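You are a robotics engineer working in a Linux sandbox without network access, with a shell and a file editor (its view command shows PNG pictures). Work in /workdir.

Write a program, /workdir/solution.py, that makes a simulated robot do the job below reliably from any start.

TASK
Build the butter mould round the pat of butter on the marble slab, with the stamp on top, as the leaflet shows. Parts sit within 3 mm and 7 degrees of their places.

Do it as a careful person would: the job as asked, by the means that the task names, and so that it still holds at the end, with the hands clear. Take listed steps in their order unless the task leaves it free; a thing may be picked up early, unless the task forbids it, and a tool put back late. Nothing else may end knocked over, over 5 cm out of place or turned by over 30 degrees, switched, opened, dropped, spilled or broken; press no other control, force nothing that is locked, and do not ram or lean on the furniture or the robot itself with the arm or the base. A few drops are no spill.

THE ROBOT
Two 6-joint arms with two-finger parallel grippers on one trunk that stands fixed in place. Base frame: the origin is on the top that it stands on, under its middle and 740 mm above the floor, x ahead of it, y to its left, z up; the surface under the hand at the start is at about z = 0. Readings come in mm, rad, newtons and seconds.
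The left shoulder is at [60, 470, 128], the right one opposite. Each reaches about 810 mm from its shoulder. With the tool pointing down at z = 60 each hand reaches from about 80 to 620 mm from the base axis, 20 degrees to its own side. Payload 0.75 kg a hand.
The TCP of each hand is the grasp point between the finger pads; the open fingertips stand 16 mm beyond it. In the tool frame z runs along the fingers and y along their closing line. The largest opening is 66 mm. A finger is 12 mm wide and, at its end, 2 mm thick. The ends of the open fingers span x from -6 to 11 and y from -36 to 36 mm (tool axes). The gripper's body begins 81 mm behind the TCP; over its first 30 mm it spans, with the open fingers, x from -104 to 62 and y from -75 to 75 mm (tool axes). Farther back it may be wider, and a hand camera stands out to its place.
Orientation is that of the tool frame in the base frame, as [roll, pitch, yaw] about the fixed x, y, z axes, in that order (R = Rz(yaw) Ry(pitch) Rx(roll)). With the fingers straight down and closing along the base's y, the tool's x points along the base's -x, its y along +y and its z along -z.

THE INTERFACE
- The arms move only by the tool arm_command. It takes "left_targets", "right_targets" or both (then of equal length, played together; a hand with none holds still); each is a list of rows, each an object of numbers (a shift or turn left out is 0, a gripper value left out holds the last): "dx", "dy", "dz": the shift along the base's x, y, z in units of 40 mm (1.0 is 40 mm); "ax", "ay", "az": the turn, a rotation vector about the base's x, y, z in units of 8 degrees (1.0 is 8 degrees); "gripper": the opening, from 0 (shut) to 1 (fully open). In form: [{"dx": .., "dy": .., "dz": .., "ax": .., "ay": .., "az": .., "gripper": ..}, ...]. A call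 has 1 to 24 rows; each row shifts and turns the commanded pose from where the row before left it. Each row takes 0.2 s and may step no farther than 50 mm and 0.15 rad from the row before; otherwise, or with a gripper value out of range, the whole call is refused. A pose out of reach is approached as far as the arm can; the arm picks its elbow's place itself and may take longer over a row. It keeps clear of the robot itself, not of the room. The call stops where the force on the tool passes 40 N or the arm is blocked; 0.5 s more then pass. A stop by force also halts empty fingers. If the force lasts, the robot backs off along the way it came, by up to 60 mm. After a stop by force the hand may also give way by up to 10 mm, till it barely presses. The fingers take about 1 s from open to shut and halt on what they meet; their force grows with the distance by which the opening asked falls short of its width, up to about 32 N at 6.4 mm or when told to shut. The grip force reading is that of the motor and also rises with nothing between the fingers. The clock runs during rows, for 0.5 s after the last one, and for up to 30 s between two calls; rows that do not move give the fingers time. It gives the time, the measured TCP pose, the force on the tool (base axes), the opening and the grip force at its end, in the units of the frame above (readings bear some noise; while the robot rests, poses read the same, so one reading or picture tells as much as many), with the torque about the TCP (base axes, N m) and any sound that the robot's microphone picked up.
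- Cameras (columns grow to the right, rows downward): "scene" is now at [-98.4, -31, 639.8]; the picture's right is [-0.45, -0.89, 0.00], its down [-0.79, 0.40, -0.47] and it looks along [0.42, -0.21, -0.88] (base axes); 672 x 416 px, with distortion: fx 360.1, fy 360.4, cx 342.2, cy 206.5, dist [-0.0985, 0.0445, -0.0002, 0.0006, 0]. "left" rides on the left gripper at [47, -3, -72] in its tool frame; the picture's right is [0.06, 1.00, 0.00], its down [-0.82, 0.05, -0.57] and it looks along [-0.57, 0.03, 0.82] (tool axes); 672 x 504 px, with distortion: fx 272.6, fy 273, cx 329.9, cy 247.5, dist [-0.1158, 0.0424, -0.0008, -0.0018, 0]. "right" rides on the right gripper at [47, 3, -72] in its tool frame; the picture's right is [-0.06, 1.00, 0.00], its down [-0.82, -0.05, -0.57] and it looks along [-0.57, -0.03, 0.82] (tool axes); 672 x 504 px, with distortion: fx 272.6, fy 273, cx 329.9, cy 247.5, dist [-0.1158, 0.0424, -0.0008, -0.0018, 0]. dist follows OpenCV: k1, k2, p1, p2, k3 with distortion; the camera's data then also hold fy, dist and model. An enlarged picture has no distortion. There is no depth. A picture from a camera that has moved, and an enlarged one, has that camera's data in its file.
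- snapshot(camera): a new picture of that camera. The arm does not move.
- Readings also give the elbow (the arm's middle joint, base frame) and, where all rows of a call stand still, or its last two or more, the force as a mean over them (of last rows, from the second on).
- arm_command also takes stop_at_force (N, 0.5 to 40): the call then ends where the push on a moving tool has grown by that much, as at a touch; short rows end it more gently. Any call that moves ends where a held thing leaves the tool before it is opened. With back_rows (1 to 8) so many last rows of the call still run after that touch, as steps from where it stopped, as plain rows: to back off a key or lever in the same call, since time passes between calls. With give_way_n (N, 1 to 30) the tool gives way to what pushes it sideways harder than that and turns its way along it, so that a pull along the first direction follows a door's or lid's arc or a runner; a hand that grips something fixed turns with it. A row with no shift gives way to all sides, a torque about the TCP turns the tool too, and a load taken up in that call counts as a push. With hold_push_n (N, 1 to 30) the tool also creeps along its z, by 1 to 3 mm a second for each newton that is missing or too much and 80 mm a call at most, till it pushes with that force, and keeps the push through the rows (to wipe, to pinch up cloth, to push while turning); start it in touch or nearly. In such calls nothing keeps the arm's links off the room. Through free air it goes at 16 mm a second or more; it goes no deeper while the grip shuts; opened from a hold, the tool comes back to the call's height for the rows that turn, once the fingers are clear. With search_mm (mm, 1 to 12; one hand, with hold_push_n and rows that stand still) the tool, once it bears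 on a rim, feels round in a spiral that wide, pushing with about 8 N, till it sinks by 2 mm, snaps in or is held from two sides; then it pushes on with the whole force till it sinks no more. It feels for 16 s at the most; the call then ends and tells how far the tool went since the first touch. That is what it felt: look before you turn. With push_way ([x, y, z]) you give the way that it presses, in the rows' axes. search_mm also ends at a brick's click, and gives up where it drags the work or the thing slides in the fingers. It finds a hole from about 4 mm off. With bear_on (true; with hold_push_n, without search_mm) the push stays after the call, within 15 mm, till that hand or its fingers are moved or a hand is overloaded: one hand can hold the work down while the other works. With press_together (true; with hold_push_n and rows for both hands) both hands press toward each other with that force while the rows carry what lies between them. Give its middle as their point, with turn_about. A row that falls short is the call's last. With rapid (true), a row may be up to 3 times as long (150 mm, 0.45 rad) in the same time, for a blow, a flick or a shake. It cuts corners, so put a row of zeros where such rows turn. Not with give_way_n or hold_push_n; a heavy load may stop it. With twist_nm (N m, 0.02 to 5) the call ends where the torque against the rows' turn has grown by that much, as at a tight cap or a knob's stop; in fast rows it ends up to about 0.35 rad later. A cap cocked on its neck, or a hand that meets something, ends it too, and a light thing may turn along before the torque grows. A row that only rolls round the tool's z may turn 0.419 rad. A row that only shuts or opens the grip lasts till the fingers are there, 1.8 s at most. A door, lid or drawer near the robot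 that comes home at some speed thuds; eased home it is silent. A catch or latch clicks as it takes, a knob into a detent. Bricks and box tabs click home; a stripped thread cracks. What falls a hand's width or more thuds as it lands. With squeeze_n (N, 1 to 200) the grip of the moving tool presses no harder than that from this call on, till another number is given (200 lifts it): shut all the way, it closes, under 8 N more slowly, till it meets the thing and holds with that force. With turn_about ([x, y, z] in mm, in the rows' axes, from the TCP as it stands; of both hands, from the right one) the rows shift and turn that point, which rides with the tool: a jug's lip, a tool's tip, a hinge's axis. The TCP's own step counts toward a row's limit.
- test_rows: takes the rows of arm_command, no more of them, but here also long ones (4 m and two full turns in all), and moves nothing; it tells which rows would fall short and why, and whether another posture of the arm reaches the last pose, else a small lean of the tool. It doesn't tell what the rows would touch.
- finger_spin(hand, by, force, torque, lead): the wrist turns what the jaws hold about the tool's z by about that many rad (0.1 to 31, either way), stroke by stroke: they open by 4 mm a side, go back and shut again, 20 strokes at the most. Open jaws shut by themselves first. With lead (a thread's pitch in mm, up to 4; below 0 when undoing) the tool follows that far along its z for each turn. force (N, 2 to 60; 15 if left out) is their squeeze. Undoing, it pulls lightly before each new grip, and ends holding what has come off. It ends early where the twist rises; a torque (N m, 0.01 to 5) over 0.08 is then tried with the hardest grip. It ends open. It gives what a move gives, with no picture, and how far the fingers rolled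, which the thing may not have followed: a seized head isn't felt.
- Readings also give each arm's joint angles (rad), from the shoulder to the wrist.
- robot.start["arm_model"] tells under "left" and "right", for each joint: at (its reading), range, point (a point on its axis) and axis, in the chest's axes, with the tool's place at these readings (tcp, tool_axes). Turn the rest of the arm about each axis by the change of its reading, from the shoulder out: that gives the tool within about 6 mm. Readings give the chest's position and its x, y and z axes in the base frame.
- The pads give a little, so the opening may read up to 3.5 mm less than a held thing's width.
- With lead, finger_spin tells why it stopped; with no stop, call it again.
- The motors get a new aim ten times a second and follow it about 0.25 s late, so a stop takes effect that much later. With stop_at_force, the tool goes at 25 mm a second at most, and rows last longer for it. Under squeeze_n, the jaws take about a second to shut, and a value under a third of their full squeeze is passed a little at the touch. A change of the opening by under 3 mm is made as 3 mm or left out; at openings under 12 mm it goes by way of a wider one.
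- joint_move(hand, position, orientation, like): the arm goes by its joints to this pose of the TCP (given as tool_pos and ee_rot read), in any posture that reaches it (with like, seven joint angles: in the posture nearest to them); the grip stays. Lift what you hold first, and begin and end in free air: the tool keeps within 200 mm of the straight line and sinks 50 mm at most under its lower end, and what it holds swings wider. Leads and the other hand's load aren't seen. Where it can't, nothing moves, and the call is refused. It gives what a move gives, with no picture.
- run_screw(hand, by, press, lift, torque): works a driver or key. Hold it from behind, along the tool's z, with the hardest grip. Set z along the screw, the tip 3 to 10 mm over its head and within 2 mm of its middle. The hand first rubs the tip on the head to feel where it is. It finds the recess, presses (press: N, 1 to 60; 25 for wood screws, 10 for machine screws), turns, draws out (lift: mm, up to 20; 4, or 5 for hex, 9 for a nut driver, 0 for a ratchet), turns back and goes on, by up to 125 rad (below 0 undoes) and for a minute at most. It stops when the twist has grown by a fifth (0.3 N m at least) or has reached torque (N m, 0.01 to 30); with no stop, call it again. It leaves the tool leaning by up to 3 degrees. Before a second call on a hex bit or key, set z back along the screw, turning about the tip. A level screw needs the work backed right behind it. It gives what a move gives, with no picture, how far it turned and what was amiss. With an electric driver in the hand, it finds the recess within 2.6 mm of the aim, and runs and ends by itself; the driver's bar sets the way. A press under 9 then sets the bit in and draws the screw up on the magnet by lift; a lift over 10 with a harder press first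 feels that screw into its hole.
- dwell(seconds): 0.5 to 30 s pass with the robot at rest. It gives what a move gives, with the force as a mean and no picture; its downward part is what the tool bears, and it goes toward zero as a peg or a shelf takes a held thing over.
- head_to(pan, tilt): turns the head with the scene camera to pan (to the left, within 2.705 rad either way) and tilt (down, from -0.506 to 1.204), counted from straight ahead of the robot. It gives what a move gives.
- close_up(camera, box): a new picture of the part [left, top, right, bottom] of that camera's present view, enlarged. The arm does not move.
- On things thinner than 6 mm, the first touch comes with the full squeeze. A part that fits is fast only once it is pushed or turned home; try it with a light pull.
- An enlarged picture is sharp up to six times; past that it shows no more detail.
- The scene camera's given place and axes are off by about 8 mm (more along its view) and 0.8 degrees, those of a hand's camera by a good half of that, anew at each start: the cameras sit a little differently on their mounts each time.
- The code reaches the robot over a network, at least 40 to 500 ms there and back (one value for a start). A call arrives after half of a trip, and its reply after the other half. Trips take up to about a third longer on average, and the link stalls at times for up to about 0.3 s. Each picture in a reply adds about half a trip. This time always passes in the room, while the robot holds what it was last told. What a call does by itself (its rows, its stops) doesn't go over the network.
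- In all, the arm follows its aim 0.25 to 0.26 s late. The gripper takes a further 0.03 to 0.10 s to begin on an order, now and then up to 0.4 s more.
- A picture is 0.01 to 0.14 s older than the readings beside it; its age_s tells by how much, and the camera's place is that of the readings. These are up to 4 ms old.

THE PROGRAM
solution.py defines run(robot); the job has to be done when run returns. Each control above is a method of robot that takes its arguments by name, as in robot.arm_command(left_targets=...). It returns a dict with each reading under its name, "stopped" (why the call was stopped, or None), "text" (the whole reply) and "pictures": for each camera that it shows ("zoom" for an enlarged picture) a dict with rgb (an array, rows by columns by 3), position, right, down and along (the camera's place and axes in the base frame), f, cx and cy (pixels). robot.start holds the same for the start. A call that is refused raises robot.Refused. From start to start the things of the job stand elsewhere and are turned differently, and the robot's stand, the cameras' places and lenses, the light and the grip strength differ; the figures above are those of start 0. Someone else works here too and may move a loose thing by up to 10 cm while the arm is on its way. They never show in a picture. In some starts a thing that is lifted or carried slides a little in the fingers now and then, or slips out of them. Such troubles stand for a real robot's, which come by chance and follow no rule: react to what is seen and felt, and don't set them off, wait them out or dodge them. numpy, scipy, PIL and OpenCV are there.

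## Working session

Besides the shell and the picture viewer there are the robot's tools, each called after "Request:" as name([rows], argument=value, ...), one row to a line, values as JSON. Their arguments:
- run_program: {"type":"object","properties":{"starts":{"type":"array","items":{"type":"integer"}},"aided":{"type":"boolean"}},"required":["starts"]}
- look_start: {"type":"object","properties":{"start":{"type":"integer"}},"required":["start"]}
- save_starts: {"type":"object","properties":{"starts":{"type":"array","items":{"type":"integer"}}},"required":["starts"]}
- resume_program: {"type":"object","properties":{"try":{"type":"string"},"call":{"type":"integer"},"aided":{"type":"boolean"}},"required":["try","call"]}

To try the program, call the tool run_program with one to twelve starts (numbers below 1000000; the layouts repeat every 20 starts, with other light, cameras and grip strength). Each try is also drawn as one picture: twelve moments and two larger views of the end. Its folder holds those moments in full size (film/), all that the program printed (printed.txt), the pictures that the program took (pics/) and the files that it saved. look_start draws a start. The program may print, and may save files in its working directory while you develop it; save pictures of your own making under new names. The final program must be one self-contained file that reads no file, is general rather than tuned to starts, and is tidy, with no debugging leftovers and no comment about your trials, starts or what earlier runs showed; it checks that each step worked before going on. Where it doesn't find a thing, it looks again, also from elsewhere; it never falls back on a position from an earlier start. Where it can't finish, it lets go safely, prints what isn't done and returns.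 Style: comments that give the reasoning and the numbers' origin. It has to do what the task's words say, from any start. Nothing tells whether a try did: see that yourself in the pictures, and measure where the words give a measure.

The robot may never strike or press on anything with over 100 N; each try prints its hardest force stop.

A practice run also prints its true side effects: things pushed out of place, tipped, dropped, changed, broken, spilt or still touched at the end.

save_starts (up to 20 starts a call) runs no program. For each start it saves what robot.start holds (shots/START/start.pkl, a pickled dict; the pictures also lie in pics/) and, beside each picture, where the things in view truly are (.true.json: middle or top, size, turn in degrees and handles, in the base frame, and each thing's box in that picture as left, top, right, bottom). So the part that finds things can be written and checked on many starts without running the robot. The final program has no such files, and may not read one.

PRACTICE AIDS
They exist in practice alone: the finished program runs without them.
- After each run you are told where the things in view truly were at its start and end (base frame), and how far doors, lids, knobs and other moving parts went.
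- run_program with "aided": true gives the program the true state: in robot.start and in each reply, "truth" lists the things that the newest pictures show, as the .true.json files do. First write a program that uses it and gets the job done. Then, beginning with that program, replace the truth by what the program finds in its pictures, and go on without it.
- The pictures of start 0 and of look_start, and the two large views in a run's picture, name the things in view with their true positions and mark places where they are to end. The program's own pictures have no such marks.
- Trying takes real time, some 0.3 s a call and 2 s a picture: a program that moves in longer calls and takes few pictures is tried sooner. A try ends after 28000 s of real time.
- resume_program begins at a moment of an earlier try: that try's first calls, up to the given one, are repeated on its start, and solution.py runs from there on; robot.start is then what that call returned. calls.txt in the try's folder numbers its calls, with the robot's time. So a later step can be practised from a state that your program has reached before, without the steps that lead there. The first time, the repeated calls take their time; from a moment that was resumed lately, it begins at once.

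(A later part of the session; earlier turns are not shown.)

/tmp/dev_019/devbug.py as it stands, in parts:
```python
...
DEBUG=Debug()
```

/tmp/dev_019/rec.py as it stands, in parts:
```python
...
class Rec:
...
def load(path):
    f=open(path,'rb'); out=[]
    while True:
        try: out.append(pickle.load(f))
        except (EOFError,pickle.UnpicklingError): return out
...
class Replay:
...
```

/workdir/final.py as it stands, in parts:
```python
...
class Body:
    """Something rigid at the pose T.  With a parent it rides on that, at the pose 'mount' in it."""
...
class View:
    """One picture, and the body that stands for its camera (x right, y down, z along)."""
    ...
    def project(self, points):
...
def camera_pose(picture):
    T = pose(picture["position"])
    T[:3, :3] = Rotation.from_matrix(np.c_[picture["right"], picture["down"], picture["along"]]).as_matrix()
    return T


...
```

View /tmp/v.jpg

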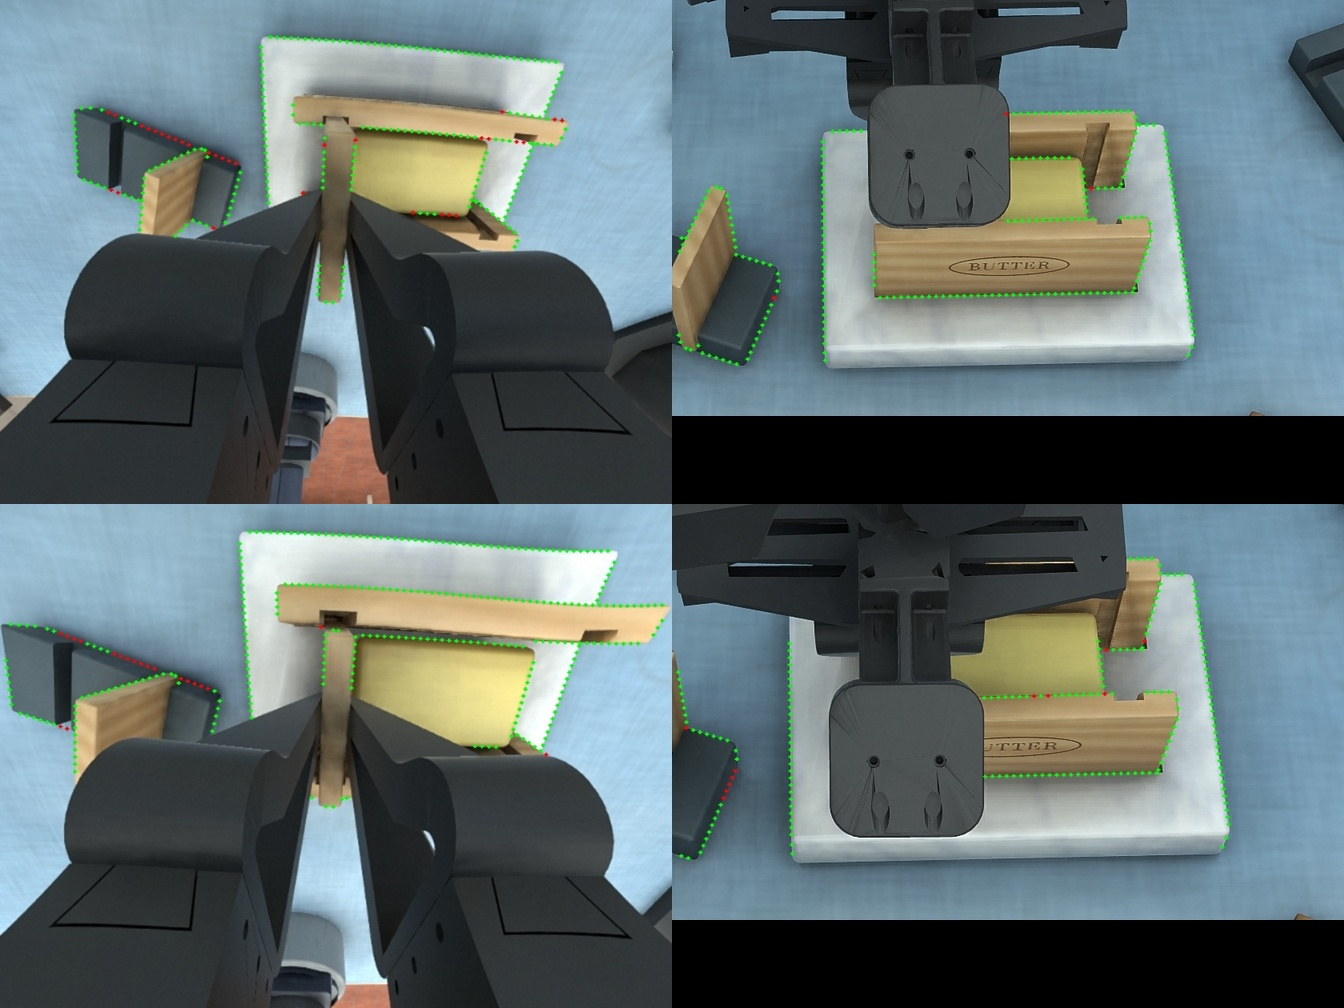

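```bash
cd /workdir; grep -n "PLAN stamp" runs/020_start9/log.txt | head -3; awk '/PLAN stamp/{f=1} f' runs/020_start9/log.txt | head -75 | cut -c1-250
```

```text
246:[266] PLAN stamp right 0.4 True 27 [339.99 -40.15  60.04] 
263:[286] PLAN stamp right 0.3 True 27 [339.99 -40.15  60.04] held
293:[320] PLAN stamp right 0.4 True 27 [340.08 -40.09  59.91] 
[266] PLAN stamp right 0.4 True 27 [339.99 -40.15  60.04] 
[266] route 0 0 0.12 6.2 [25, 40]
[267] route 0 0 0.12 12.0 [40, 40]
[272]   look right surprise [ 0.79 -0.03 -3.96 -0.1  -0.22 -0.71] stamp:51/58,75/81 
[273]     move [ 0.06  1.09 -0.85 -0.26  0.1  -0.46]
[275]   look right surprise [-0.56  0.8   2.76  0.51 -0.54  0.15] stamp:52/73,61/66 
[275] steer [-0.49  1.92  1.91  0.25 -0.44 -0.29]
[276]     move [-0.84  0.5  -1.57  0.2  -0.06  0.06]
[278]   look right surprise [-0.82 -0.63 -3.34 -0.01  0.19  0.18] stamp:50/73,51/53 
[278] steer [-1.64 -0.16 -4.91  0.18  0.13  0.11]
[279]     move [-0.28 -0.42 -0.16 -0.15 -0.05  0.09]
[281]   look right surprise [-0.11 -0.03 -0.23 -0.01  0.08 -0.05] stamp:46/73,51/53 
[281] steer [-0.39 -0.45 -0.39 -0.16  0.04  0.03]
[283] gripped 26.4 28.3
[286]   look right surprise [-0.41 -0.56  3.31  0.02  0.04  0.36] stamp:63/63,49/49 
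[286]       TRUTH butter stamp [90.0, -238.0, 70.0] yaw -20.0 tilt 1
[286] in hand [-3.21 -0.06  3.1  -0.64  3.08 -0.43]
[286] PLAN stamp right 0.3 True 27 [339.99 -40.15  60.04] held
[286] route 0 100 0.12 7.0 [40, 35]
[290]   look right surprise [-1.59 -3.73  2.3   1.02 -0.57  0.  ] slab:51/53,50/50 block:54/65,50/50 block:39/51,37/39 side:13/13,18/18 side:31/31,22/23 end:0/0,1/1 end:21/21,19/19 butter:1/1,5/5 stamp:26/26,18/20 
[290]       TRUTH butter stamp [337.0, -50.0, 141.0] yaw 161.0 tilt 1
[291]     move [ 1.41  1.17 -2.25 -0.27 -0.35 -0.31]
[292]     move [ 0.56  0.82  0.53 -0.02  0.26 -0.19]
[294]   look right surprise [ 0.6   0.03  0.19 -0.12 -0.28  0.08] slab:57/57,52/52 block:46/60,48/48 block:40/54,37/38 side:11/11,28/28 side:30/33,23/24 end:0/0,1/1 end:11/12,21/21 butter:0/0,2/3 stamp:23/23,9/9 
[294]       TRUTH butter stamp [334.0, -47.0, 127.0] yaw 161.0 tilt 6
[294] steer [ 0.47  0.81  0.54  0.43 -0.37  0.  ]
[298]   look right surprise [-0.38  0.19 -0.21  0.02  0.08 -0.04] slab:71/71,53/53 block:45/57,46/46 block:39/52,35/37 side:15/15,27/27 side:32/34,24/25 end:0/1,1/1 end:12/13,21/21 butter:0/0,0/1 stamp:22/22,8/8 
[298]       TRUTH butter stamp [336.0, -46.0, 118.0] yaw 161.0 tilt 7
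[298] entry 2 [ 0.92  1.8  29.95 -0.08  4.58 -0.07] past [0.05 0.  ] depth 3.2 [0. 0. 0.]
[301]   look right surprise [ 0.   -0.35  0.12  0.09  0.1  -0.03] slab:72/72,54/54 block:54/57,45/45 block:35/47,32/34 side:28/29,29/29 side:33/34,25/27 end:1/1,1/1 end:12/12,25/25 stamp:11/11,4/4 
[301] entry 3 [-3.03 -0.54 24.99 -1.5   4.26  0.14] past [-3.55 -0.  ] depth 1.4 [0. 0. 0.]
[302]     move [-0.72  0.54  0.49  0.01  0.21  0.16]
[304]   look right surprise [-0.26  0.05 -0.35 -0.02  0.18  0.07] slab:72/74,51/51 block:62/65,44/44 block:27/40,32/34 side:25/25,29/29 side:33/34,25/27 end:0/0,2/3 end:15/15,26/26 stamp:11/11,4/4 
[304] steer [-1.08  0.5   0.75 -0.4   0.41  0.18]
[308]   look right surprise [-0.09 -0.13  0.13 -0.08 -0.02  0.01] slab:74/76,49/49 block:55/60,44/44 block:24/37,32/34 side:30/30,24/24 side:34/34,24/27 end:4/5,2/2 end:32/33,25/25 stamp:9/10,1/4 
[308]       TRUTH butter stamp [333.0, -44.0, 101.0] yaw 161.0 tilt 5
[308] entry 2 [ 0.25  1.46 12.88 -3.79 -1.88  0.04] past [0.   0.72] depth 4.7 [0. 0. 0.]
[311]   look right surprise [ 0.01  0.09  0.24 -0.01 -0.01 -0.07] slab:52/53,49/49 block:54/56,44/44 block:27/39,32/34 side:33/34,25/25 side:34/34,24/29 end:4/6,0/0 end:33/33,25/25 stamp:7/11,0/3 
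[311] entry 3 [-0.99 -0.44  9.41 -1.64 -0.58  0.65] past [-0.   -1.24] depth 5.5 [0. 0. 0.]
[312]     move [-0.29  1.31 -1.52 -0.03 -0.2   0.23]
[313]     move [-0.72 -1.02 -0.51 -0.13  0.01  0.23]
[315]   look right surprise [ 0.1   0.1  -0.34  0.05 -0.13  0.06] slab:51/52,50/50 block:50/52,44/44 block:27/39,32/34 side:31/31,25/25 side:33/33,21/24 end:9/9,0/0 end:31/31,23/23 stamp:7/13,0/4 
[315]       TRUTH butter stamp [333.0, -48.0, 91.0] yaw 161.0 tilt 1
[315] steer [ 0.96 -0.04  1.31  0.21  1.17 -0.25]
[320]   look right surprise [ 0.07 -0.16  0.24  0.03  0.03 -0.1 ] slab:74/75,74/78 block:59/65,29/29 block:42/54,2/2 side:35/35,44/44 side:33/33,33/36 end:8/9,16/16 end:22/22,32/33 stamp:20/52,10/33 ABSENT stamp
[320]   look right surprise [-0.18 -0.11  0.28  0.04  0.12 -0.09] slab:75/75,78/86 block:59/65,29/29 block:42/54,2/2 side:35/35,44/44 side:33/33,28/35 end:8/9,16/16 end:23/23,33/34 stamp:29/66,43/59 
[320] PUT stamp [-0.02  1.68  3.85  1.86  5.48  1.1 ] pat [ 0.23  0.84 24.  ]
[320] PLAN stamp right 0.4 True 27 [340.08 -40.09  59.91] 
[320] route 0 0 0.12 8.0 [27, 40]
[324]   look right surprise [-0.04  0.08 -0.21  0.   -0.14  0.11] slab:81/81,74/76 block:30/30,29/29 block:21/28,2/2 side:29/29,48/48 side:28/29,29/32 end:10/10,16/16 end:9/9,32/32 stamp:5/32,35/53 ABSENT stamp
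[324]   look right surprise [ 0.12  0.23 -0.21  0.04 -0.18  0.11] slab:81/81,74/76 block:30/30,29/29 block:21/28,2/2 side:28/28,44/44 side:27/28,30/36 end:9/11,17/23 end:9/9,33/33 stamp:11/29,41/56 
[324] PLAN stamp right 0.6 False 27 [140. -80.   0.] 
[324] route 0 0 0.12 12.0 [40, 40]
[328]   look right surprise [-0.32  0.69 -0.05  0.01 -0.3  -0.16] slab:61/61,75/76 block:33/33,29/29 block:19/19,2/2 side:31/31,46/46 side:31/31,28/31 end:21/21,16/16 end:8/8,32/33 stamp:15/40,40/59 
[328] PLAN stamp right 0.4 True 27 [340.09 -40.07  59.93] 
[328] route 0 0 0.12 12.0 [40, 40]
[332]   look right surprise [-0.08 -0.45  0.57  0.19 -0.08  0.06] slab:56/56,74/75 block:0/0,27/27 block:8/8,0/0 side:26/26,45/45 side:31/32,33/35 end:10/10,12/12 end:9/10,32/32 stamp:9/33,20/38 ABSENT stamp
[332]   look right surprise [-0.58 -0.23  0.52  0.25  0.09  0.07] slab:56/56,75/78 block:0/0,27/27 block:8/8,0/0 side:24/26,46/46 side:30/31,32/34 end:10/10,12/12 end:10/10,33/33 stamp:9/30,35/50 
[333]     move [ 2.07  0.03 -0.52 -0.12 -0.3   0.24]
[335]   look right surprise [-0.16 -0.16 -0.21 -0.14  0.05 -0.12] slab:87/87,74/79 block:0/0,27/27 block:12/12,0/0 side:24/24,42/43 side:36/36,30/31 end:10/10,9/9 end:10/10,32/33 stamp:4/35,39/53 
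[335] steer [-0.79 -9.23 -1.93 -6.38  3.12 -0.45]
[336]     move [-2.09 -0.92  0.3   0.12 -0.27 -0.19]
[338]   look right surprise [ 0.06 -0.09  0.04 -0.03  0.01  0.05] slab:46/46,68/69 block:0/0,27/27 block:5/6,0/0 side:27/27,38/38 side:39/41,35/37 end:11/11,4/4 end:12/12,33/33 stamp:7/36,5/22 ABSENT stamp
[338]   look right surprise [-0.07 -0.52  0.12 -0.19  0.08  0.05] slab:47/47,68/70 block:0/0,27/27 block:5/6,0/0 side:27/28,38/38 side:39/41,29/34 end:11/11,4/4 end:11/11,33/33 stamp:24/40,25/37 
[338] steer [-5.54 -3.01  3.23 -0.82  4.26 -0.46]
[339]     move [-0.5   0.85 -1.64 -0.03  0.27 -0.07]
[341]   look right surprise [ 0.22  0.67 -0.14  0.02 -0.34 -0.17] slab:60/61,70/76 block:0/0,29/29 block:5/5,2/2 side:25/26,39/40 side:40/42,35/36 end:11/11,0/0 end:10/10,32/32 stamp:20/45,0/15 ABSENT stamp
[341]   look right surprise [ 0.29  0.65 -0.08  0.03 -0.38 -0.17] slab:60/62,70/77 block:0/0,29/29 block:5/5,2/2 side:25/26,39/40 side:40/42,27/33 end:11/11,0/0 end:10/10,33/33 stamp:26/44,19/36 
[341] steer [-0.86  1.36 -1.96  0.74  0.87  0.14]
[342]     move [ 0.82  1.    1.41 -0.09  0.2  -0.33]
[344]   look right surprise [-0.33  0.11  0.15  0.11 -0.05 -0.08] slab:76/76,70/70 block:0/0,23/23 block:8/8,4/4 side:9/9,31/31 side:59/60,13/14 end:11/11,0/0 end:11/12,32/32 stamp:25/44,0/9 ABSENT stamp
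[344]   look right surprise [-0.31  0.17  0.21  0.14 -0.05 -0.1 ] slab:76/76,70/70 block:0/0,23/23 block:8/8,4/4 side:9/9,31/31 side:58/59,13/14 end:11/11,0/0 end:11/12,33/33 stamp:28/44,9/18 
[344] steer [-1.06  1.12  0.83  0.21  2.24 -0.49]
[346] gripped 26.4 28.4
[349]   look right surprise [ 0.23 -0.08 -0.4  -0.   -0.01  0.12] slab:63/64,62/65 block:0/0,28/28 block:9/9,0/0 side:11/11,19/19 side:37/38,28/28 end:4/4,0/0 end:5/5,15/15 butter:6/8,4/6 stamp:19/27,18/18 
```

```bash
cd /workdir/runs/020_start9; python3 -c "
import cv2,numpy as np,glob
ims=[cv2.imread(sorted(glob.glob(f'dbg_{n}_*'))[0]) for n in (278,320,324)]
cv2.imwrite('/tmp/v.jpg',np.vstack(ims))"; awk '/PLAN stamp/{f=1} f' log.txt | sed -n 76,150p | cut -c1-250
```

```text
[349]       TRUTH butter stamp [331.0, -47.0, 133.0] yaw 160.0 tilt 0
[349] in hand [-0.71 -0.27  1.66 -0.52  2.06 -0.16]
[349] PLAN stamp right 0.2 True 27 [340.09 -40.26  59.97] held
[349] route 0 0 0.12 3.3 [10, 34]
[352]   look right surprise [-0.09 -0.29  0.15 -0.09  0.22  0.12] slab:84/84,49/49 block:0/0,51/53 block:2/2,37/41 side:4/4,18/18 side:30/31,20/23 end:2/2,1/1 end:2/2,19/19 butter:4/4,6/6 stamp:36/37,20/20 
[352]       TRUTH butter stamp [333.0, -47.0, 152.0] yaw 160.0 tilt 9
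[353]     move [-0.08  0.5   1.2  -0.32 -0.13  0.27]
[355]   look right surprise [ 0.2   0.01  0.09  0.09 -0.17  0.01] slab:61/61,53/53 block:0/0,48/48 block:4/4,36/37 side:11/11,29/30 side:36/38,23/24 end:10/10,1/1 end:3/3,21/21 butter:3/4,0/1 stamp:23/23,0/0 
[355] steer [-0.26  0.31  0.04 -1.87  0.29 -0.51]
[356]     move [ 0.07 -0.48 -1.97  0.    0.41 -0.13]
[358]   look right surprise [ 0.05 -0.09 -0.3  -0.01 -0.03 -0.07] slab:59/65,52/52 block:0/0,47/47 block:4/4,36/37 side:10/10,29/31 side:38/40,23/24 end:10/10,0/0 end:3/3,21/21 butter:4/4,0/1 stamp:22/22,0/0 
[358]       TRUTH butter stamp [333.0, -47.0, 125.0] yaw 161.0 tilt 6
[358] steer [ 0.13 -0.34 -1.68  0.18  0.41 -0.09]
[362]   look right surprise [-0.28  0.27 -0.01  0.03 -0.02 -0.08] slab:65/67,56/56 block:0/0,46/46 block:4/4,34/36 side:12/12,28/30 side:41/42,23/24 end:10/11,0/0 end:10/11,21/21 butter:4/4,0/1 stamp:13/14,0/0 
[362] entry 2 [ 0.22  0.72 31.22  0.84  4.36  0.87] past [-0.77  0.  ] depth 1.8 [0. 0. 0.]
[365]   look right surprise [-0.07 -0.25 -0.03 -0.07  0.02 -0.06] slab:63/65,51/51 block:0/0,44/44 block:0/0,32/34 side:9/9,28/28 side:42/45,11/13 end:9/10,0/0 end:10/10,25/25 stamp:11/11,0/0 
[365]       TRUTH butter stamp [333.0, -46.0, 108.0] yaw 161.0 tilt 4
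[365] entry 3 [ 0.24 -0.89 20.53  0.34  1.66  0.59] past [-0.47 -0.  ] depth 8.2 [0. 0. 0.]
[366]     move [ 0.04 -0.79  0.37  0.31 -0.16 -0.07]
[368]   look right surprise [0.18 0.25 0.09 0.01 0.2  0.11] slab:75/75,50/50 block:0/0,45/45 block:0/0,32/34 side:10/10,26/26 side:39/40,11/14 end:11/11,4/4 end:11/11,25/25 stamp:10/11,0/0 
[368] steer [ 0.16 -0.55 -0.02  0.32 -0.45 -0.19]
[372]   look right surprise [-0.05  0.22  0.1   0.01 -0.02 -0.05] slab:65/65,48/48 block:0/0,44/44 block:0/0,32/34 side:9/9,25/25 side:45/46,24/27 end:13/13,4/4 end:12/12,25/25 stamp:11/11,0/0 
[372]       TRUTH butter stamp [333.0, -42.0, 101.0] yaw 160.0 tilt 9
[372] entry 2 [-0.69  1.1  13.56 -4.74  0.38 -0.04] past [-0.    0.38] depth 4.4 [0. 0. 0.]
[375]   look right surprise [-0.11 -0.18  0.33 -0.   -0.09  0.03] slab:59/59,47/47 block:0/0,44/44 block:0/0,32/34 side:8/8,24/24 side:51/53,26/29 end:12/13,2/2 end:11/12,25/25 stamp:11/11,0/0 
[375] entry 3 [ 0.1   0.78  8.98 -1.25 -0.26  0.29] past [-0.   -0.06] depth 6.3 [0. 0. 0.]
[376]     move [ 0.04 -0.03 -0.33 -0.15 -0.01  0.47]
[378]   look right surprise [ 0.03 -0.11 -0.34 -0.02 -0.11 -0.03] slab:61/64,47/47 block:0/0,44/44 block:0/0,32/34 side:7/7,24/24 side:54/56,19/21 end:12/12,0/0 end:11/12,24/24 stamp:11/11,0/0 
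[378]       TRUTH butter stamp [333.0, -45.0, 90.0] yaw 161.0 tilt 4
[378] steer [ 0.02  0.24 -0.13  0.02  0.23  0.4 ]
[383]   look right surprise [-0.25 -0.21 -0.06  0.02  0.13  0.08] slab:47/47,76/80 block:0/0,29/29 block:4/4,2/2 side:27/27,42/42 side:37/38,31/34 end:11/11,4/4 end:11/11,33/33 stamp:14/34,25/49 ABSENT stamp
[383]   look right surprise [-0.29 -0.28  0.01  0.    0.16  0.07] slab:47/47,75/81 block:0/0,29/29 block:4/4,2/2 side:26/26,42/42 side:37/38,31/34 end:11/11,4/4 end:11/11,33/33 stamp:27/44,23/48 
[383] PUT stamp [ 0.3   2.79  2.21  4.58 -0.2  -0.05] pat [ 0.23  0.84 24.  ]
[385] route 0 0 0.12 12.0 [40, 40]
[388] fit slab(55, 55) long side(34, 34) long side(24, 25) short end(12, 12) short end(24, 24) pat of butter(0, 0) stamp(17, 28)
[389] fit long block(102, 107)
[390] fit small block(91, 98)
[390] PLAN stamp right 0.4 True 27 [340.04 -40.12  59.98] 
[390] route 0 0 0.12 12.0 [40, 40]
[394]   look right surprise [ 0.87 -0.25 -0.14  0.11 -0.01  0.16] slab:81/81,71/71 block:32/32,27/27 block:22/26,0/0 side:35/35,48/48 side:52/54,31/31 end:9/10,16/16 end:10/10,32/33 stamp:25/52,25/61 ABSENT stamp
[394]   look right surprise [ 0.85 -0.32 -0.18  0.08  0.01  0.15] slab:81/81,71/71 block:32/32,27/27 block:22/26,0/0 side:33/33,48/48 side:52/54,31/31 end:10/10,16/16 end:10/10,32/33 stamp:21/49,26/55 ABSENT stamp
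[394] SETBACK not seen where expected: stamp
[395] route 0 0 0.12 12.0 [40, 40]
[398] fit slab(55, 55) long side(34, 34) long side(24, 25) short end(12, 12) short end(24, 24) pat of butter(0, 0) stamp(16, 26)
[399] fit long block(102, 107)
[400] fit small block(90, 98)
[400] PLAN stamp right 0.4 True 27 [340.02 -40.11  59.99] 
[400] route 0 0 0.12 12.0 [40, 40]
[404]   look right surprise [ 0.56 -0.17 -0.22  0.12  0.04  0.16] slab:83/83,71/71 block:33/33,27/27 block:23/28,0/0 side:33/33,47/47 side:29/29,30/32 end:10/10,16/16 end:9/10,32/33 stamp:21/51,22/62 ABSENT stamp
[404]   look right surprise [ 0.71 -0.24 -0.26  0.1   0.    0.15] slab:83/83,71/71 block:33/33,27/27 block:23/28,0/0 side:31/31,47/47 side:29/29,30/32 end:11/11,16/16 end:10/10,33/34 stamp:19/49,24/56 ABSENT stamp
[404] SETBACK not seen where expected: stamp
[405] route 0 0 0.12 12.0 [40, 40]
[408] fit slab(55, 55) long side(34, 34) long side(24, 25) short end(12, 12) short end(24, 24) pat of butter(0, 0) stamp(16, 26)
[409] fit long block(102, 107)
[410] fit small block(90, 98)
[410] PLAN stamp right 0.4 True 27 [340.02 -40.1   59.99] 
[410] route 0 0 0.12 12.0 [40, 40]
[414]   look right surprise [ 0.92 -0.27 -0.26  0.08  0.11  0.12] slab:81/81,71/71 block:32/32,27/27 block:22/28,0/0 side:35/35,48/48 side:26/28,32/32 end:9/10,16/16 end:10/10,32/33 stamp:23/52,24/62 ABSENT stamp
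[414]   look right surprise [ 0.94 -0.33 -0.3   0.06  0.11  0.11] slab:81/81,71/71 block:32/32,27/27 block:22/28,0/0 side:33/33,48/48 side:26/28,31/32 end:9/10,16/16 end:10/10,32/33 stamp:16/49,20/49 ABSENT stamp
[414] SETBACK not seen where expected: stamp
[415] route 0 0 0.12 12.0 [40, 40]
[418] fit slab(55, 55) long side(34, 34) long side(24, 25) short end(12, 12) short end(24, 24) pat of butter(0, 0) stamp(17, 26)
[419] fit long block(102, 107)
[420] fit small block(90, 98)
[420] PLAN stamp right 0.4 True 27 [340.03 -40.1   59.99] 
[420] route 0 0 0.12 12.0 [40, 40]
[424]   look right surprise [ 0.77 -0.26 -0.14  0.05  0.13  0.09] slab:82/82,72/72 block:32/32,27/27 block:22/26,0/0 side:34/34,45/45 side:26/28,31/32 end:10/10,16/16 end:9/9,32/33 stamp:20/51,24/62 ABSENT stamp
[424]   look right surprise [ 0.95 -0.25 -0.17  0.05  0.08  0.09] slab:82/82,72/74 block:32/32,27/27 block:22/26,0/0 side:32/32,45/45 side:27/29,31/32 end:10/10,16/16 end:9/9,33/34 stamp:18/48,24/56 ABSENT stamp
[424] SETBACK not seen where expected: stamp
[425] route 0 0 0.12 12.0 [40, 40]
[428] fit slab(55, 55) long side(34, 34) long side(25, 26) short end(12, 12) short end(24, 24) pat of butter(0, 0) stamp(16, 28)
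[429] fit long block(102, 107)
[430] fit small block(90, 98)
[430] PLAN stamp right 0.4 True 27 [340.03 -40.09  60.  ] 
[430] route 0 0 0.12 12.0 [40, 40]
```

View /tmp/v.jpg

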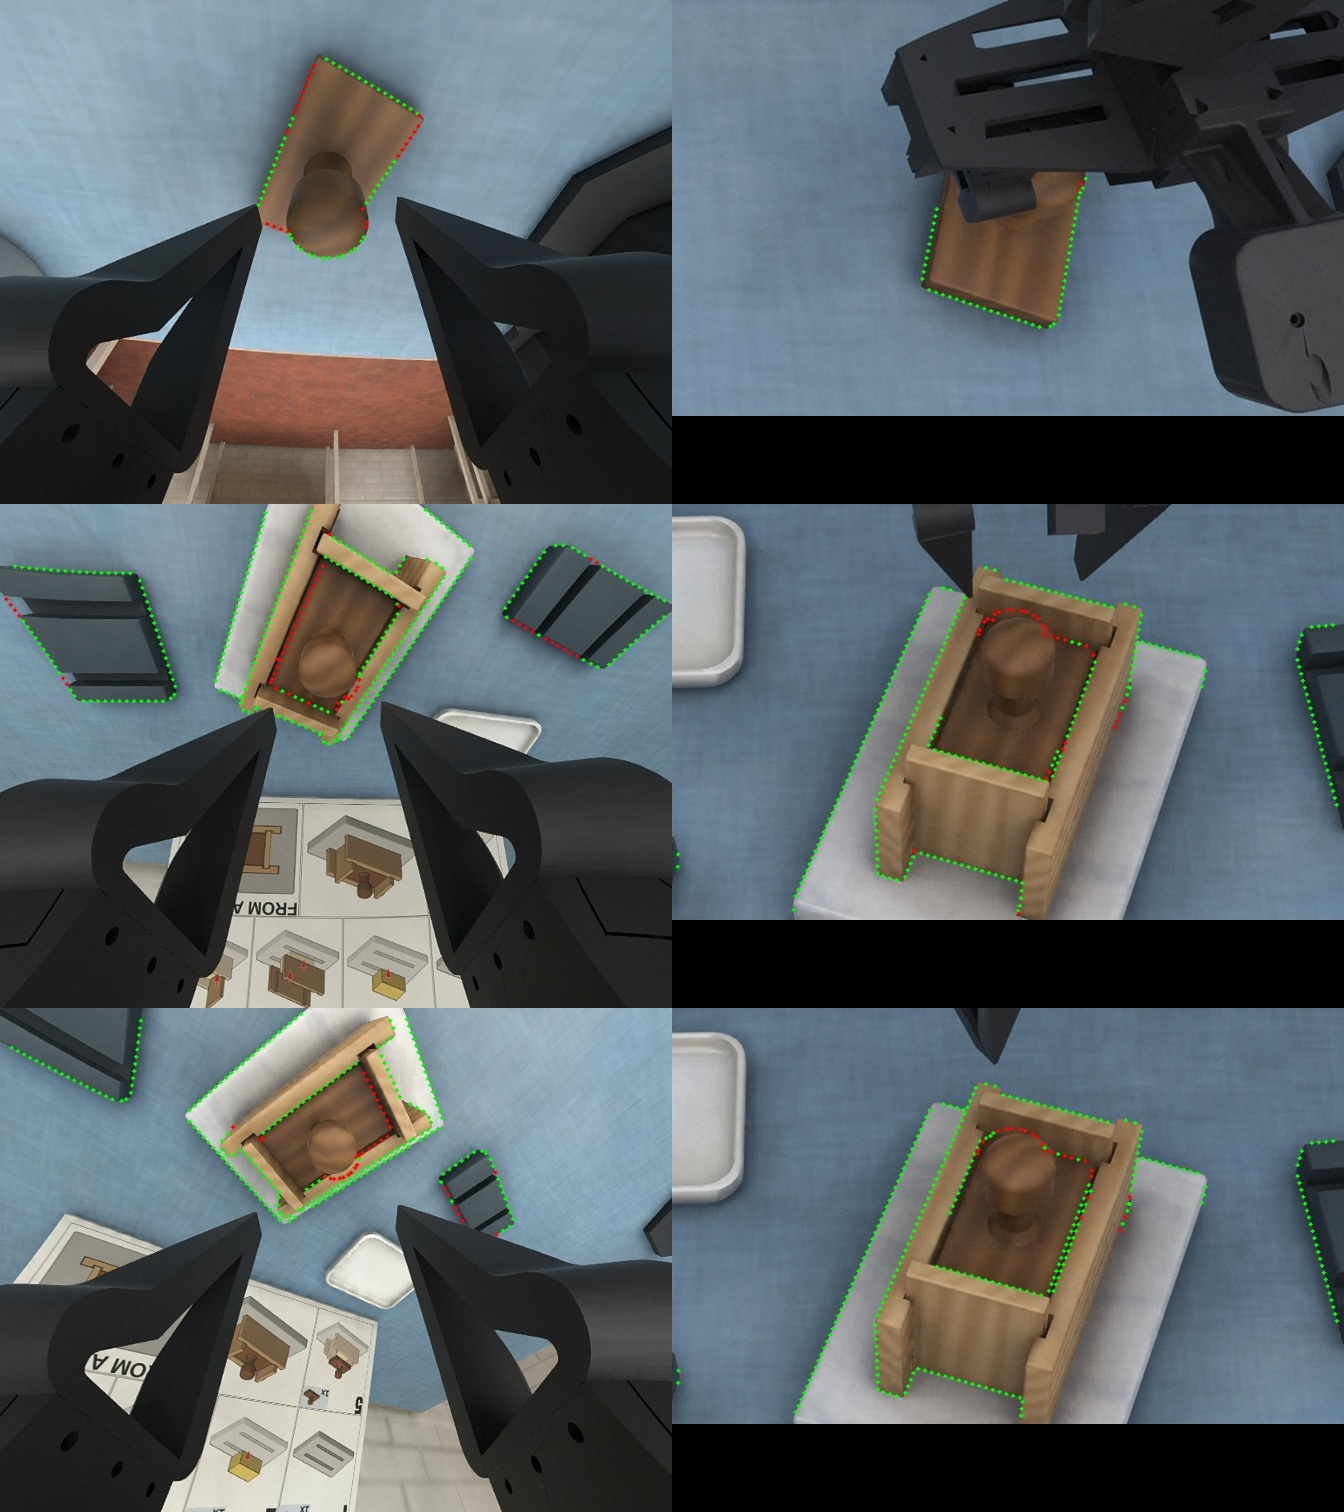

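```bash
cd /workdir; cat > /tmp/kn.py <<'EOF'
import sys,glob; sys.path.insert(0,'/workdir/dev')
from i_job import *
from rec import load
import pickle
out=[];data=[]
for d in sorted(glob.glob('runs/019_*')+glob.glob('runs/020_*')+glob.glob('runs/018_*')):
    log=open(d+'/log.txt').read()
    import re
    m=re.findall(r'\[(\d+)\] PUT stamp',log)
    if not m: continue
    n=int(m[0]); L=load(d+'/rec.pkl')
    st=[t for i in range(n,0,-1) for t in (L[i][2].get('truth') or []) if 'stamp' in t['name']][0]
    row=[]
    for i in (n-1,n):
        p=list(L[i][2]['pictures'].values())[0]
        v=View(p,Body('c',T=camera_pose(p)))
        c=v.project(np.array(st['centre'])+(0,0,10)).astype(int)
        im=np.pad(np.uint8(p['rgb']),((200,200),(200,200),(0,0)))
        s=90 if i==n-1 else 120
        row.append(cv2.resize(im[c[1]+200-s:c[1]+200+s,c[0]+200-s:c[0]+200+s],(300,300),interpolation=cv2.INTER_CUBIC))
    out.append(np.hstack(row)); print(d,n)
    del L
while len(out)%3: out.append(out[0]*0)
cv2.imwrite('/tmp/v.jpg',np.vstack([np.hstack(out[i:i+3]) for i in range(0,len(out),3)])[...,::-1])
EOF
python3 /tmp/kn.py
```

```text
runs/018_start10 294
runs/018_start12 345
runs/018_start16 304
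runs/018_start8 318
runs/019_start0 596
runs/019_start1 280
runs/019_start11 401
runs/019_start13 382
runs/019_start14 292
runs/019_start2 624
runs/019_start4 557
runs/019_start5 274
runs/019_start7 291
runs/020_start15 435
runs/020_start9 320
```

View /tmp/v.jpg

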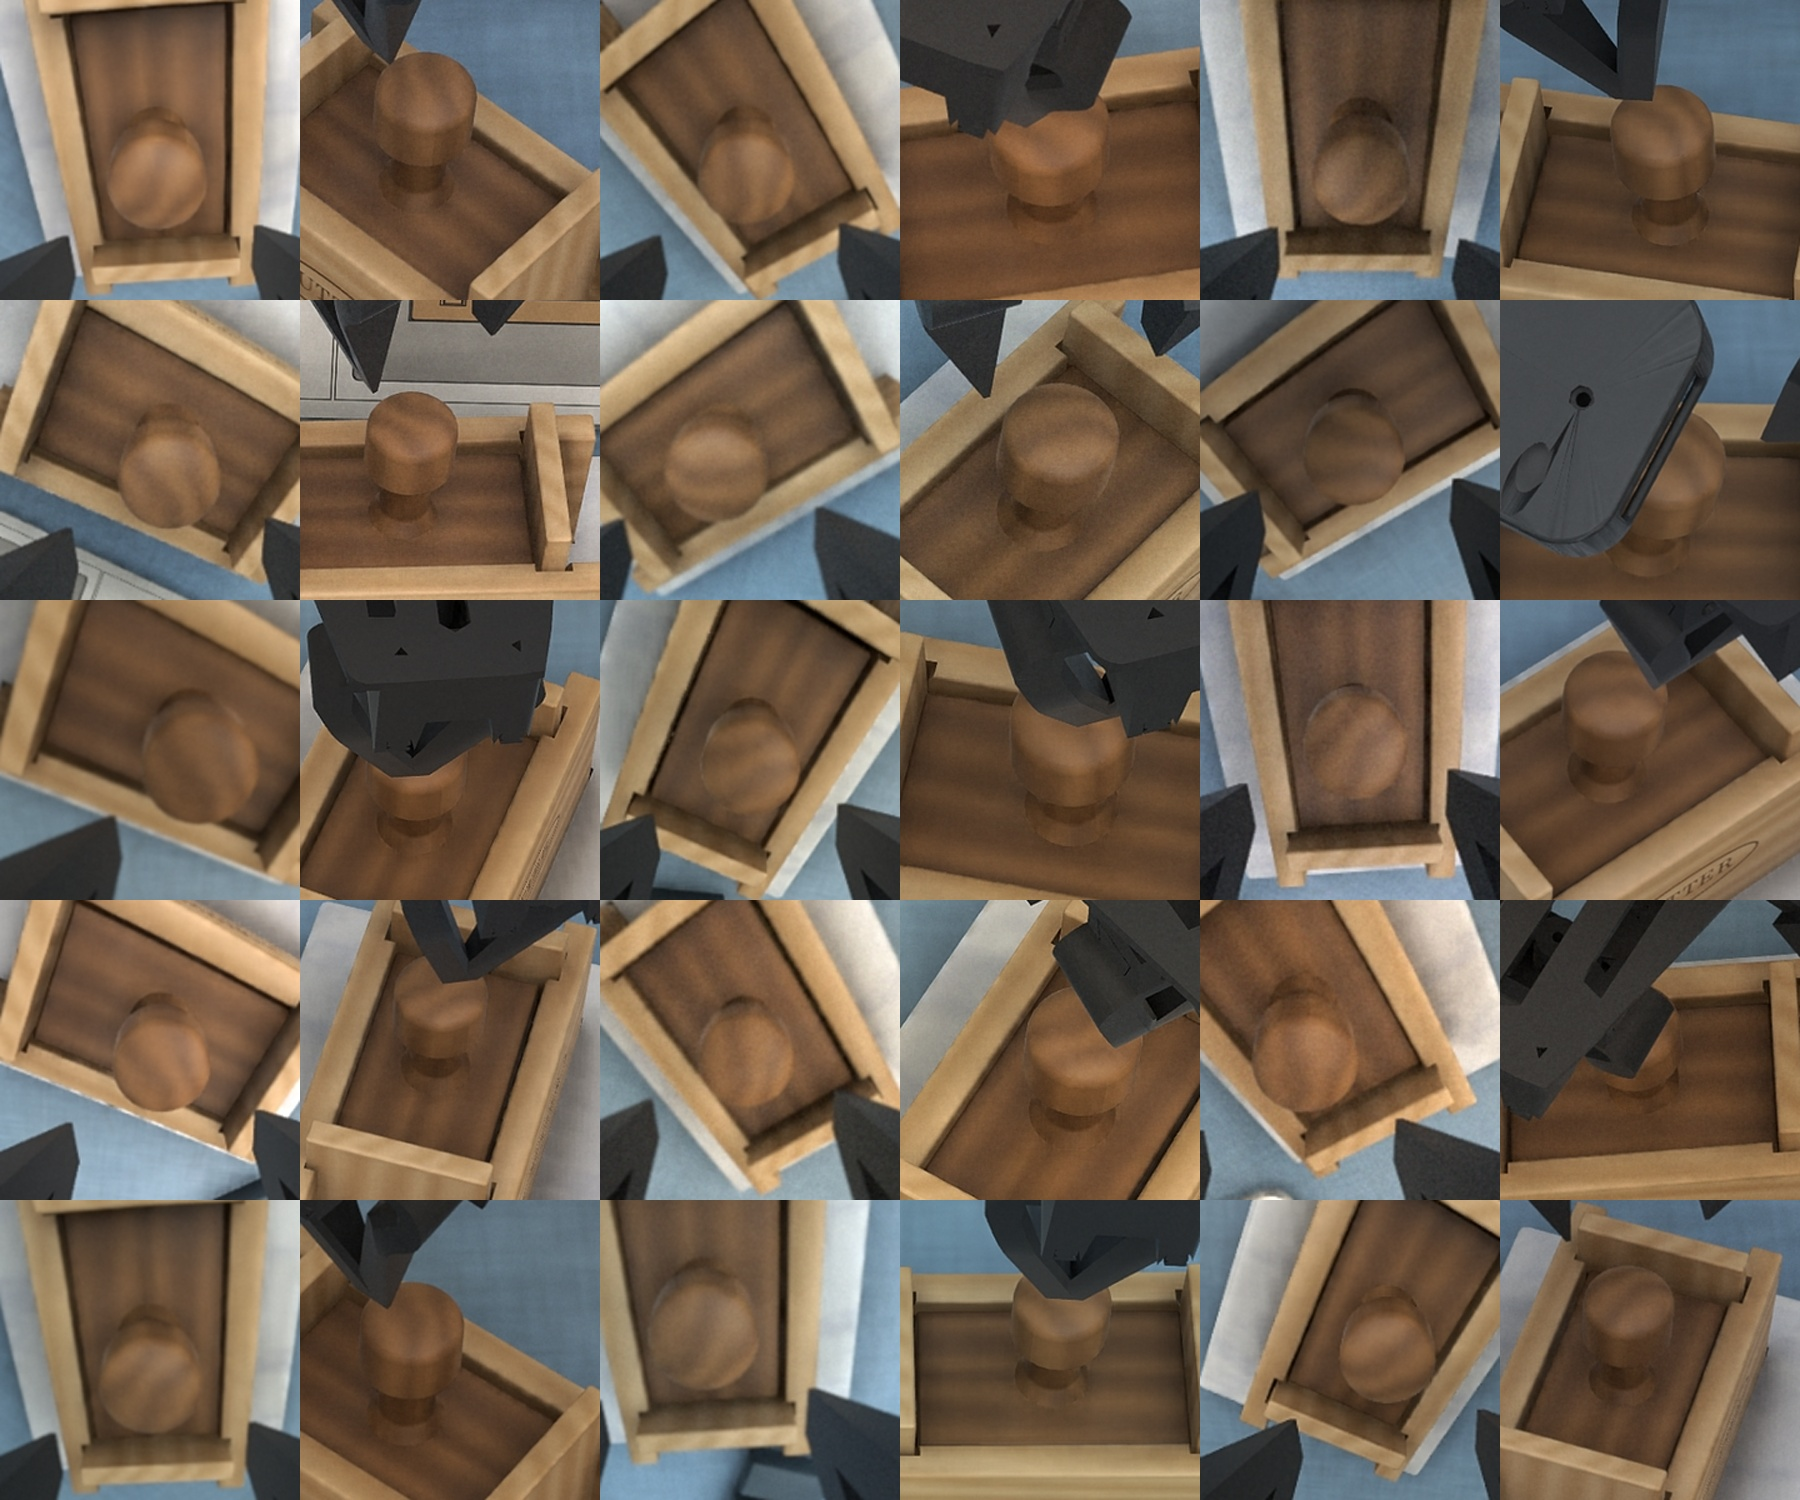

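```bash
cd /workdir; rm -rf /tmp/dev_020; cp -r dev /tmp/dev_020; cat /tmp/snap19.py | head -8
cat > dev/states.py <<'EOF'
"""Development only: dump the world before each look, so that any look can be redone offline."""
import pickle,io,sys
import i_job
def consts():
    out={}
    for k,v in vars(i_job).items():
        if k.isupper() and k!='DEBUG' and not isinstance(v,(int,float)):
            out[k]=v
            if isinstance(v,dict): out.update({f'{k}.{i if not hasattr(i,"solids") else n}':x for n,(i,x) in enumerate(v.items())})
    return out
def dumps(obj,robot):
    ids={id(v):k for k,v in consts().items()}; ids[id(robot)]='robot'
    class P(pickle.Pickler):
        def persistent_id(s,o):
            if isinstance(o,i_job.np.ndarray) and o.ndim==3 and o.shape[0]>300: return 'rgb'
            return ids.get(id(o))
    b=io.BytesIO(); P(b).dump(obj); return b.getvalue()
def loads(b,robot=None):
    c=consts(); c['robot']=robot; c['rgb']=i_job.np.zeros((416,672,3),'f4')
    class U(pickle.Unpickler):
        def persistent_load(s,k): return c.get(k)
    return U(io.BytesIO(b)).load()
def hook(path):
    f=open(path,'wb'); W=i_job.World
    for name in ('look','survey'):
        def wrap(name=name,old=getattr(W,name)):
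            def new(w,*a):
                pickle.dump((w.robot.n,name,dumps((w,a),w.robot)),f); f.flush()
                return old(w,*a)
            setattr(W,name,new)
        wrap()
EOF
cp dev/states.py /tmp/dev_020/; cp dev/states.py /tmp/dev_019/
cat > /tmp/mkstates.py <<'EOF'
import sys,os; run=sys.argv[1]; sys.path.insert(0,'/tmp/dev_'+run[:3])
import i_job,states
from rec import *
from devbug import DEBUG
os.makedirs('/tmp/rep_'+run,exist_ok=True); DEBUG.out='/tmp/rep_'+run; DEBUG.save=False
states.hook(f'/workdir/runs/{run}/states.pkl')
R=DEBUG.robot=Replay(f'/workdir/runs/{run}/rec.pkl')
try: i_job.run(R)
except End as e: print(run,e)
print(run,R.n,len(R.L))
EOF
cat > dev/stub.py <<'EOF'
import sys; sys.path.insert(0,'/workdir/dev')
import i_job, states
from i_job import DEBUG
from rec import Rec
import time
def run(robot):
    t0=time.time()
    robot=DEBUG.robot=Rec(robot)
    states.hook('states.pkl')
    i_job.run(robot)
    print(time.time()-t0)
EOF
cp dev/stub.py solution.py
(export OMP_NUM_THREADS=1 OPENBLAS_NUM_THREADS=1; for r in 020_start6 020_start3 020_start9 020_start15 019_start0 019_start1 019_start11 019_start13 019_start14 019_start2 019_start4 019_start5 019_start7 019_start9; do nice python3 /tmp/mkstates.py $r; done > /tmp/mkstates.log 2>&1 &) 
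grep -n "SETBACK" -B12 -A40 runs/020_start6/log.txt | head -90 | cut -c1-220
```

```text
"""replay a run and pickle the Job at a call; or load such a pickle"""
import sys,pickle,os; sys.path.insert(0,'/tmp/dev_019')
import i_job
from i_job import *
from rec import *
def consts():
    out={}
    for k,v in vars(i_job).items():
55-[53]     move [-0.08 -0.14  0.58 -0.42 -0.12 -0.1 ]
56-[55]   look right surprise [ 0.44 -0.19  0.15  0.05  0.05 -0.05] slab:20/21,42/42 block:26/41,32/40 side:43/43,28/28 side:78/79,50/50 stamp:30/30,0/0 
57-[55] steer [ 0.37 -0.29  0.69 -0.34 -0.08 -0.18]
58-[56]     move [-0.    0.6  -0.95 -0.   -0.16 -0.32]
59-[58]   look right surprise [ 0.05  0.06 -0.34 -0.05 -0.02 -0.08] slab:19/19,42/42 block:31/42,34/40 side:45/45,16/18 side:89/90,46/46 stamp:21/21,0/0 
60-[58] steer [ 0.04  0.6  -1.2  -0.04 -0.14 -0.37]
61-[60] gripped 9.8 32.7
62-[63]   look right surprise [-0.43 -0.42  0.64  0.05  0.06  0.15] slab:5/5,23/23 block:25/31,41/52 side:43/43,26/27 side:73/73,64/64 stamp:32/32,0/0 
63-[63]       TRUTH long mould side [245.0, -209.0, 81.0] yaw -106.0 tilt 0
64-[63] in hand [ 0.35  0.   -0.82 -0.62 -0.09 -0.32]
65-[63] PLAN long side right 0.3 True 11 [168.86 -13.96  13.98] held
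66-[63] route 0 100 0 0.7 [28, 24]
67:[64] SETBACK the right arm stopped: stopped in row 9 (right hand): the held thing left the tool; the commanded pose is now the measured one
68-[66] route 0 0 0.12 12.0 [40, 40]
69-[69] fit slab(194, 215) pat of butter(65, 65)
70-[69]       TRUTH long mould side [157.0, -177.0, 6.0] yaw -102.0 tilt 90
71-[70] fit long block(48, 67) long side(68, 68)
72-[71] fit small block(55, 74) short end(28, 28) short end(41, 41)
73-[72] fit stamp(89, 91)
74-[72] marks [ 5.72 -2.72]
75-[73] fit long side(0, 73)
76-[74] fit long side(25, 56)
77-[74] search long side [ 143.26 -174.33   20.  ] right
78-[74] route 0 0 0.12 12.0 [40, 40]
79-[78]   look right surprise [-1.2   1.01 -1.84 -0.15 -0.06  0.03] slab:49/56,88/103 block:24/29,30/42 side:30/30,3/3 side:53/53,67/79 butter:21/22,44/44 stamp:29/31,28/32 
80-[78] guess [ 148.45 -178.23    5.6 ] 114.0
81-[78]   look right surprise [-1.21  1.02 -1.83 -0.15 -0.06  0.03] slab:49/56,88/103 block:24/29,30/42 side:30/30,3/3 side:53/53,67/79 butter:22/22,44/44 stamp:29/31,28/32 
82-[78] guess [ 148.45 -178.22    5.62] 114.0
83-[78]   look right surprise [-1.21  1.02 -1.83 -0.15 -0.06  0.03] slab:49/56,88/103 block:24/29,30/42 side:30/30,3/3 side:53/53,67/79 butter:22/22,44/44 stamp:29/31,28/32 
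84-[78] guess [ 148.45 -178.22    5.63] 114.0
85-[78]   look right surprise [-1.17  0.88 -1.9  -0.18 -0.05  0.01] slab:49/56,88/103 block:24/29,31/43 side:30/30,3/3 side:53/53,68/80 butter:22/22,44/44 stamp:28/31,28/32 
86-[78] guess [ 148.46 -178.32    5.49] 115.0
87-[78]   look right surprise [-1.19  0.95 -1.86 -0.17 -0.06  0.02] slab:49/56,88/103 block:24/29,31/42 side:30/30,3/3 side:53/53,67/79 butter:22/22,44/44 stamp:29/31,28/32 
88-[78] guess [ 148.46 -178.26    5.56] 114.0
89-[78]   look right surprise [-1.06  2.02 -1.4   0.09 -0.15  0.11] slab:49/56,88/103 block:24/29,30/42 side:30/30,3/3 side:19/31,34/44 butter:22/22,44/44 stamp:29/31,28/32 
90-[78] guess [ 148.49 -178.84    2.2 ] 42.0
91-[78]   look right surprise [-1.08  2.14 -1.37  0.12 -0.16  0.11] slab:49/56,88/103 block:24/29,30/42 side:30/30,3/3 side:49/57,37/79 butter:22/22,44/44 stamp:29/31,28/32 
92-[78] guess [ 146.96 -178.08   11.83] 61.0
93-[78]   look right surprise [-1.08  2.15 -1.39  0.12 -0.15  0.11] slab:49/56,88/103 block:24/29,30/42 side:30/30,3/3 side:49/57,37/79 butter:22/22,44/44 stamp:29/31,28/32 
94-[78] guess [ 146.94 -178.08   11.89] 61.0
95-[78] marks [ 1.75 -3.53  7.29 -3.69]
96-[78] route 0 0 0.12 12.0 [40, 40]
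97-[79] PLAN long side right 0.3 True 11 [168.81 -13.94  13.97] 
98-[79] route 0 0 0.12 12.0 [40, 40]
99-[83]   look right surprise [ 2.16 -0.17  1.46 -0.   -0.16  0.01] slab:4/4,21/21 block:39/60,32/56 side:65/65,72/73 side:72/72,0/0 
100-[84]     move [-0.38 -0.75  0.01 -0.27 -0.06  0.23]
101-[86]   look right surprise [ 0.17 -0.25  0.17  0.   -0.06 -0.  ] slab:0/1,21/21 block:33/68,32/56 side:80/80,63/64 side:77/77,0/0 
102-[86] steer [-0.25 -0.98  0.13 -0.27 -0.06  0.26]
103-[87]     move [ 1.34 -0.16 -0.87  0.2  -0.14 -0.09]
104-[89]   look right surprise [-0.5   0.31 -0.09  0.06  0.04 -0.02] slab:0/0,21/21 block:38/73,34/56 side:89/89,49/49 side:57/57,0/0 
105-[89] steer [ 0.85  0.09 -0.85  0.26 -0.06 -0.1 ]
106-[91] gripped 9.8 33.2
107-[94]   look right surprise [ 0.63  0.   -0.43  0.13  0.08 -0.02] slab:0/1,1/1 block:26/59,25/42 side:74/74,83/83 side:81/81,0/0 
--
124-[107] entry 2 [ 5.37 -0.48 12.38 11.3  -5.65 -0.37] past [-6.22  0.01] depth 4.9 [0. 0. 0.]
125-[111]   look right surprise [-0.25  0.02 -0.08 -0.11  0.1   0.02] slab:82/86,69/72 block:0/0,6/10 side:71/75,37/38 side:0/0,49/49 butter:32/32,6/6 stamp:17/17,0/0 
126-[111]       TRUTH long mould side [175.0, -9.0, 55.0] yaw -81.0 tilt 6
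127-[111] entry 3 [-0.32 -0.44  9.85  0.11 -6.55 -0.46] past [-0.2  -0.37] depth 7.5 [0. 0. 0.]
128-[114]   look right surprise [ 0.15  0.    0.03  0.    0.02 -0.01] slab:87/91,67/68 block:0/0,7/13 side:72/75,27/28 side:0/0,49/49 butter:32/33,5/5 stamp:10/10,0/0 
129-[114]       TRUTH long mould side [176.0, -11.0, 47.0] yaw -81.0 tilt 2
130-[114] entry 4 [-0.57 -0.53  1.92 -0.23 -1.67 -0.1 ] past [-0.16  0.08] depth 6.2 [0. 0. 0.]
131-[117]   look right surprise [ 0.11  0.15 -0.16  0.06  0.03 -0.05] slab:86/90,64/65 block:0/0,7/13 side:70/75,25/28 side:0/0,49/49 butter:30/33,6/6 stamp:5/5,0/0 
132-[117]       TRUTH long mould side [157.0, -177.0, 6.0] yaw -102.0 tilt 90
133-[117] seat -1.5 [ 0.31 -0.55  0.16 -0.12 -0.01 -0.03] [2.7 8.7 1.2] 9.8
134-[122]   look right surprise [0.03 0.13 0.29 0.06 0.02 0.08] slab:80/83,105/105 side:76/77,30/30 side:0/0,38/38 butter:26/27,13/15 stamp:20/20,0/0 
135-[122] PUT long side [ 0.86 -0.51 -0.03 -0.11 -0.02  0.02] pat [ 1.5  -0.44 23.98]
136:[122] SETBACK no arm can bring the long side
137-[124] route 0 0 0.12 12.0 [40, 40]
138-[127] fit slab(175, 175) long side(48, 49) pat of butter(38, 38)
139-[128] fit long block(92, 110)
140-[129] fit small block(60, 74) short end(28, 28) short end(41, 41)
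141-[130] fit long side(80, 80)
142-[131] fit stamp(91, 93)
143:[131] SETBACK no arm can bring the long side
144-[134] fit slab(175, 175) long side(48, 49) pat of butter(38, 38)
145-[135] fit long block(90, 110)
146-[136] fit small block(57, 75) short end(28, 28) short end(41, 41)
147-[137] fit long side(75, 75)
148-[138] fit stamp(91, 93)
149:[138] SETBACK no arm can bring the long side
150-[141] fit slab(175, 175) long side(48, 49) pat of butter(38, 38)
151-[142] fit long block(90, 110)
152-[143] fit small block(56, 75) short end(28, 28) short end(41, 41)
153-[144] fit long side(75, 75)
154-[145] fit stamp(91, 93)
155:[145] SETBACK no arm can bring the long side
156-[148] fit slab(175, 175) long side(48, 49) pat of butter(38, 38)
157-[149] fit long block(90, 110)
158-[150] fit small block(58, 75) short end(28, 28) short end(41, 41)
159-[151] fit long side(75, 75)
```

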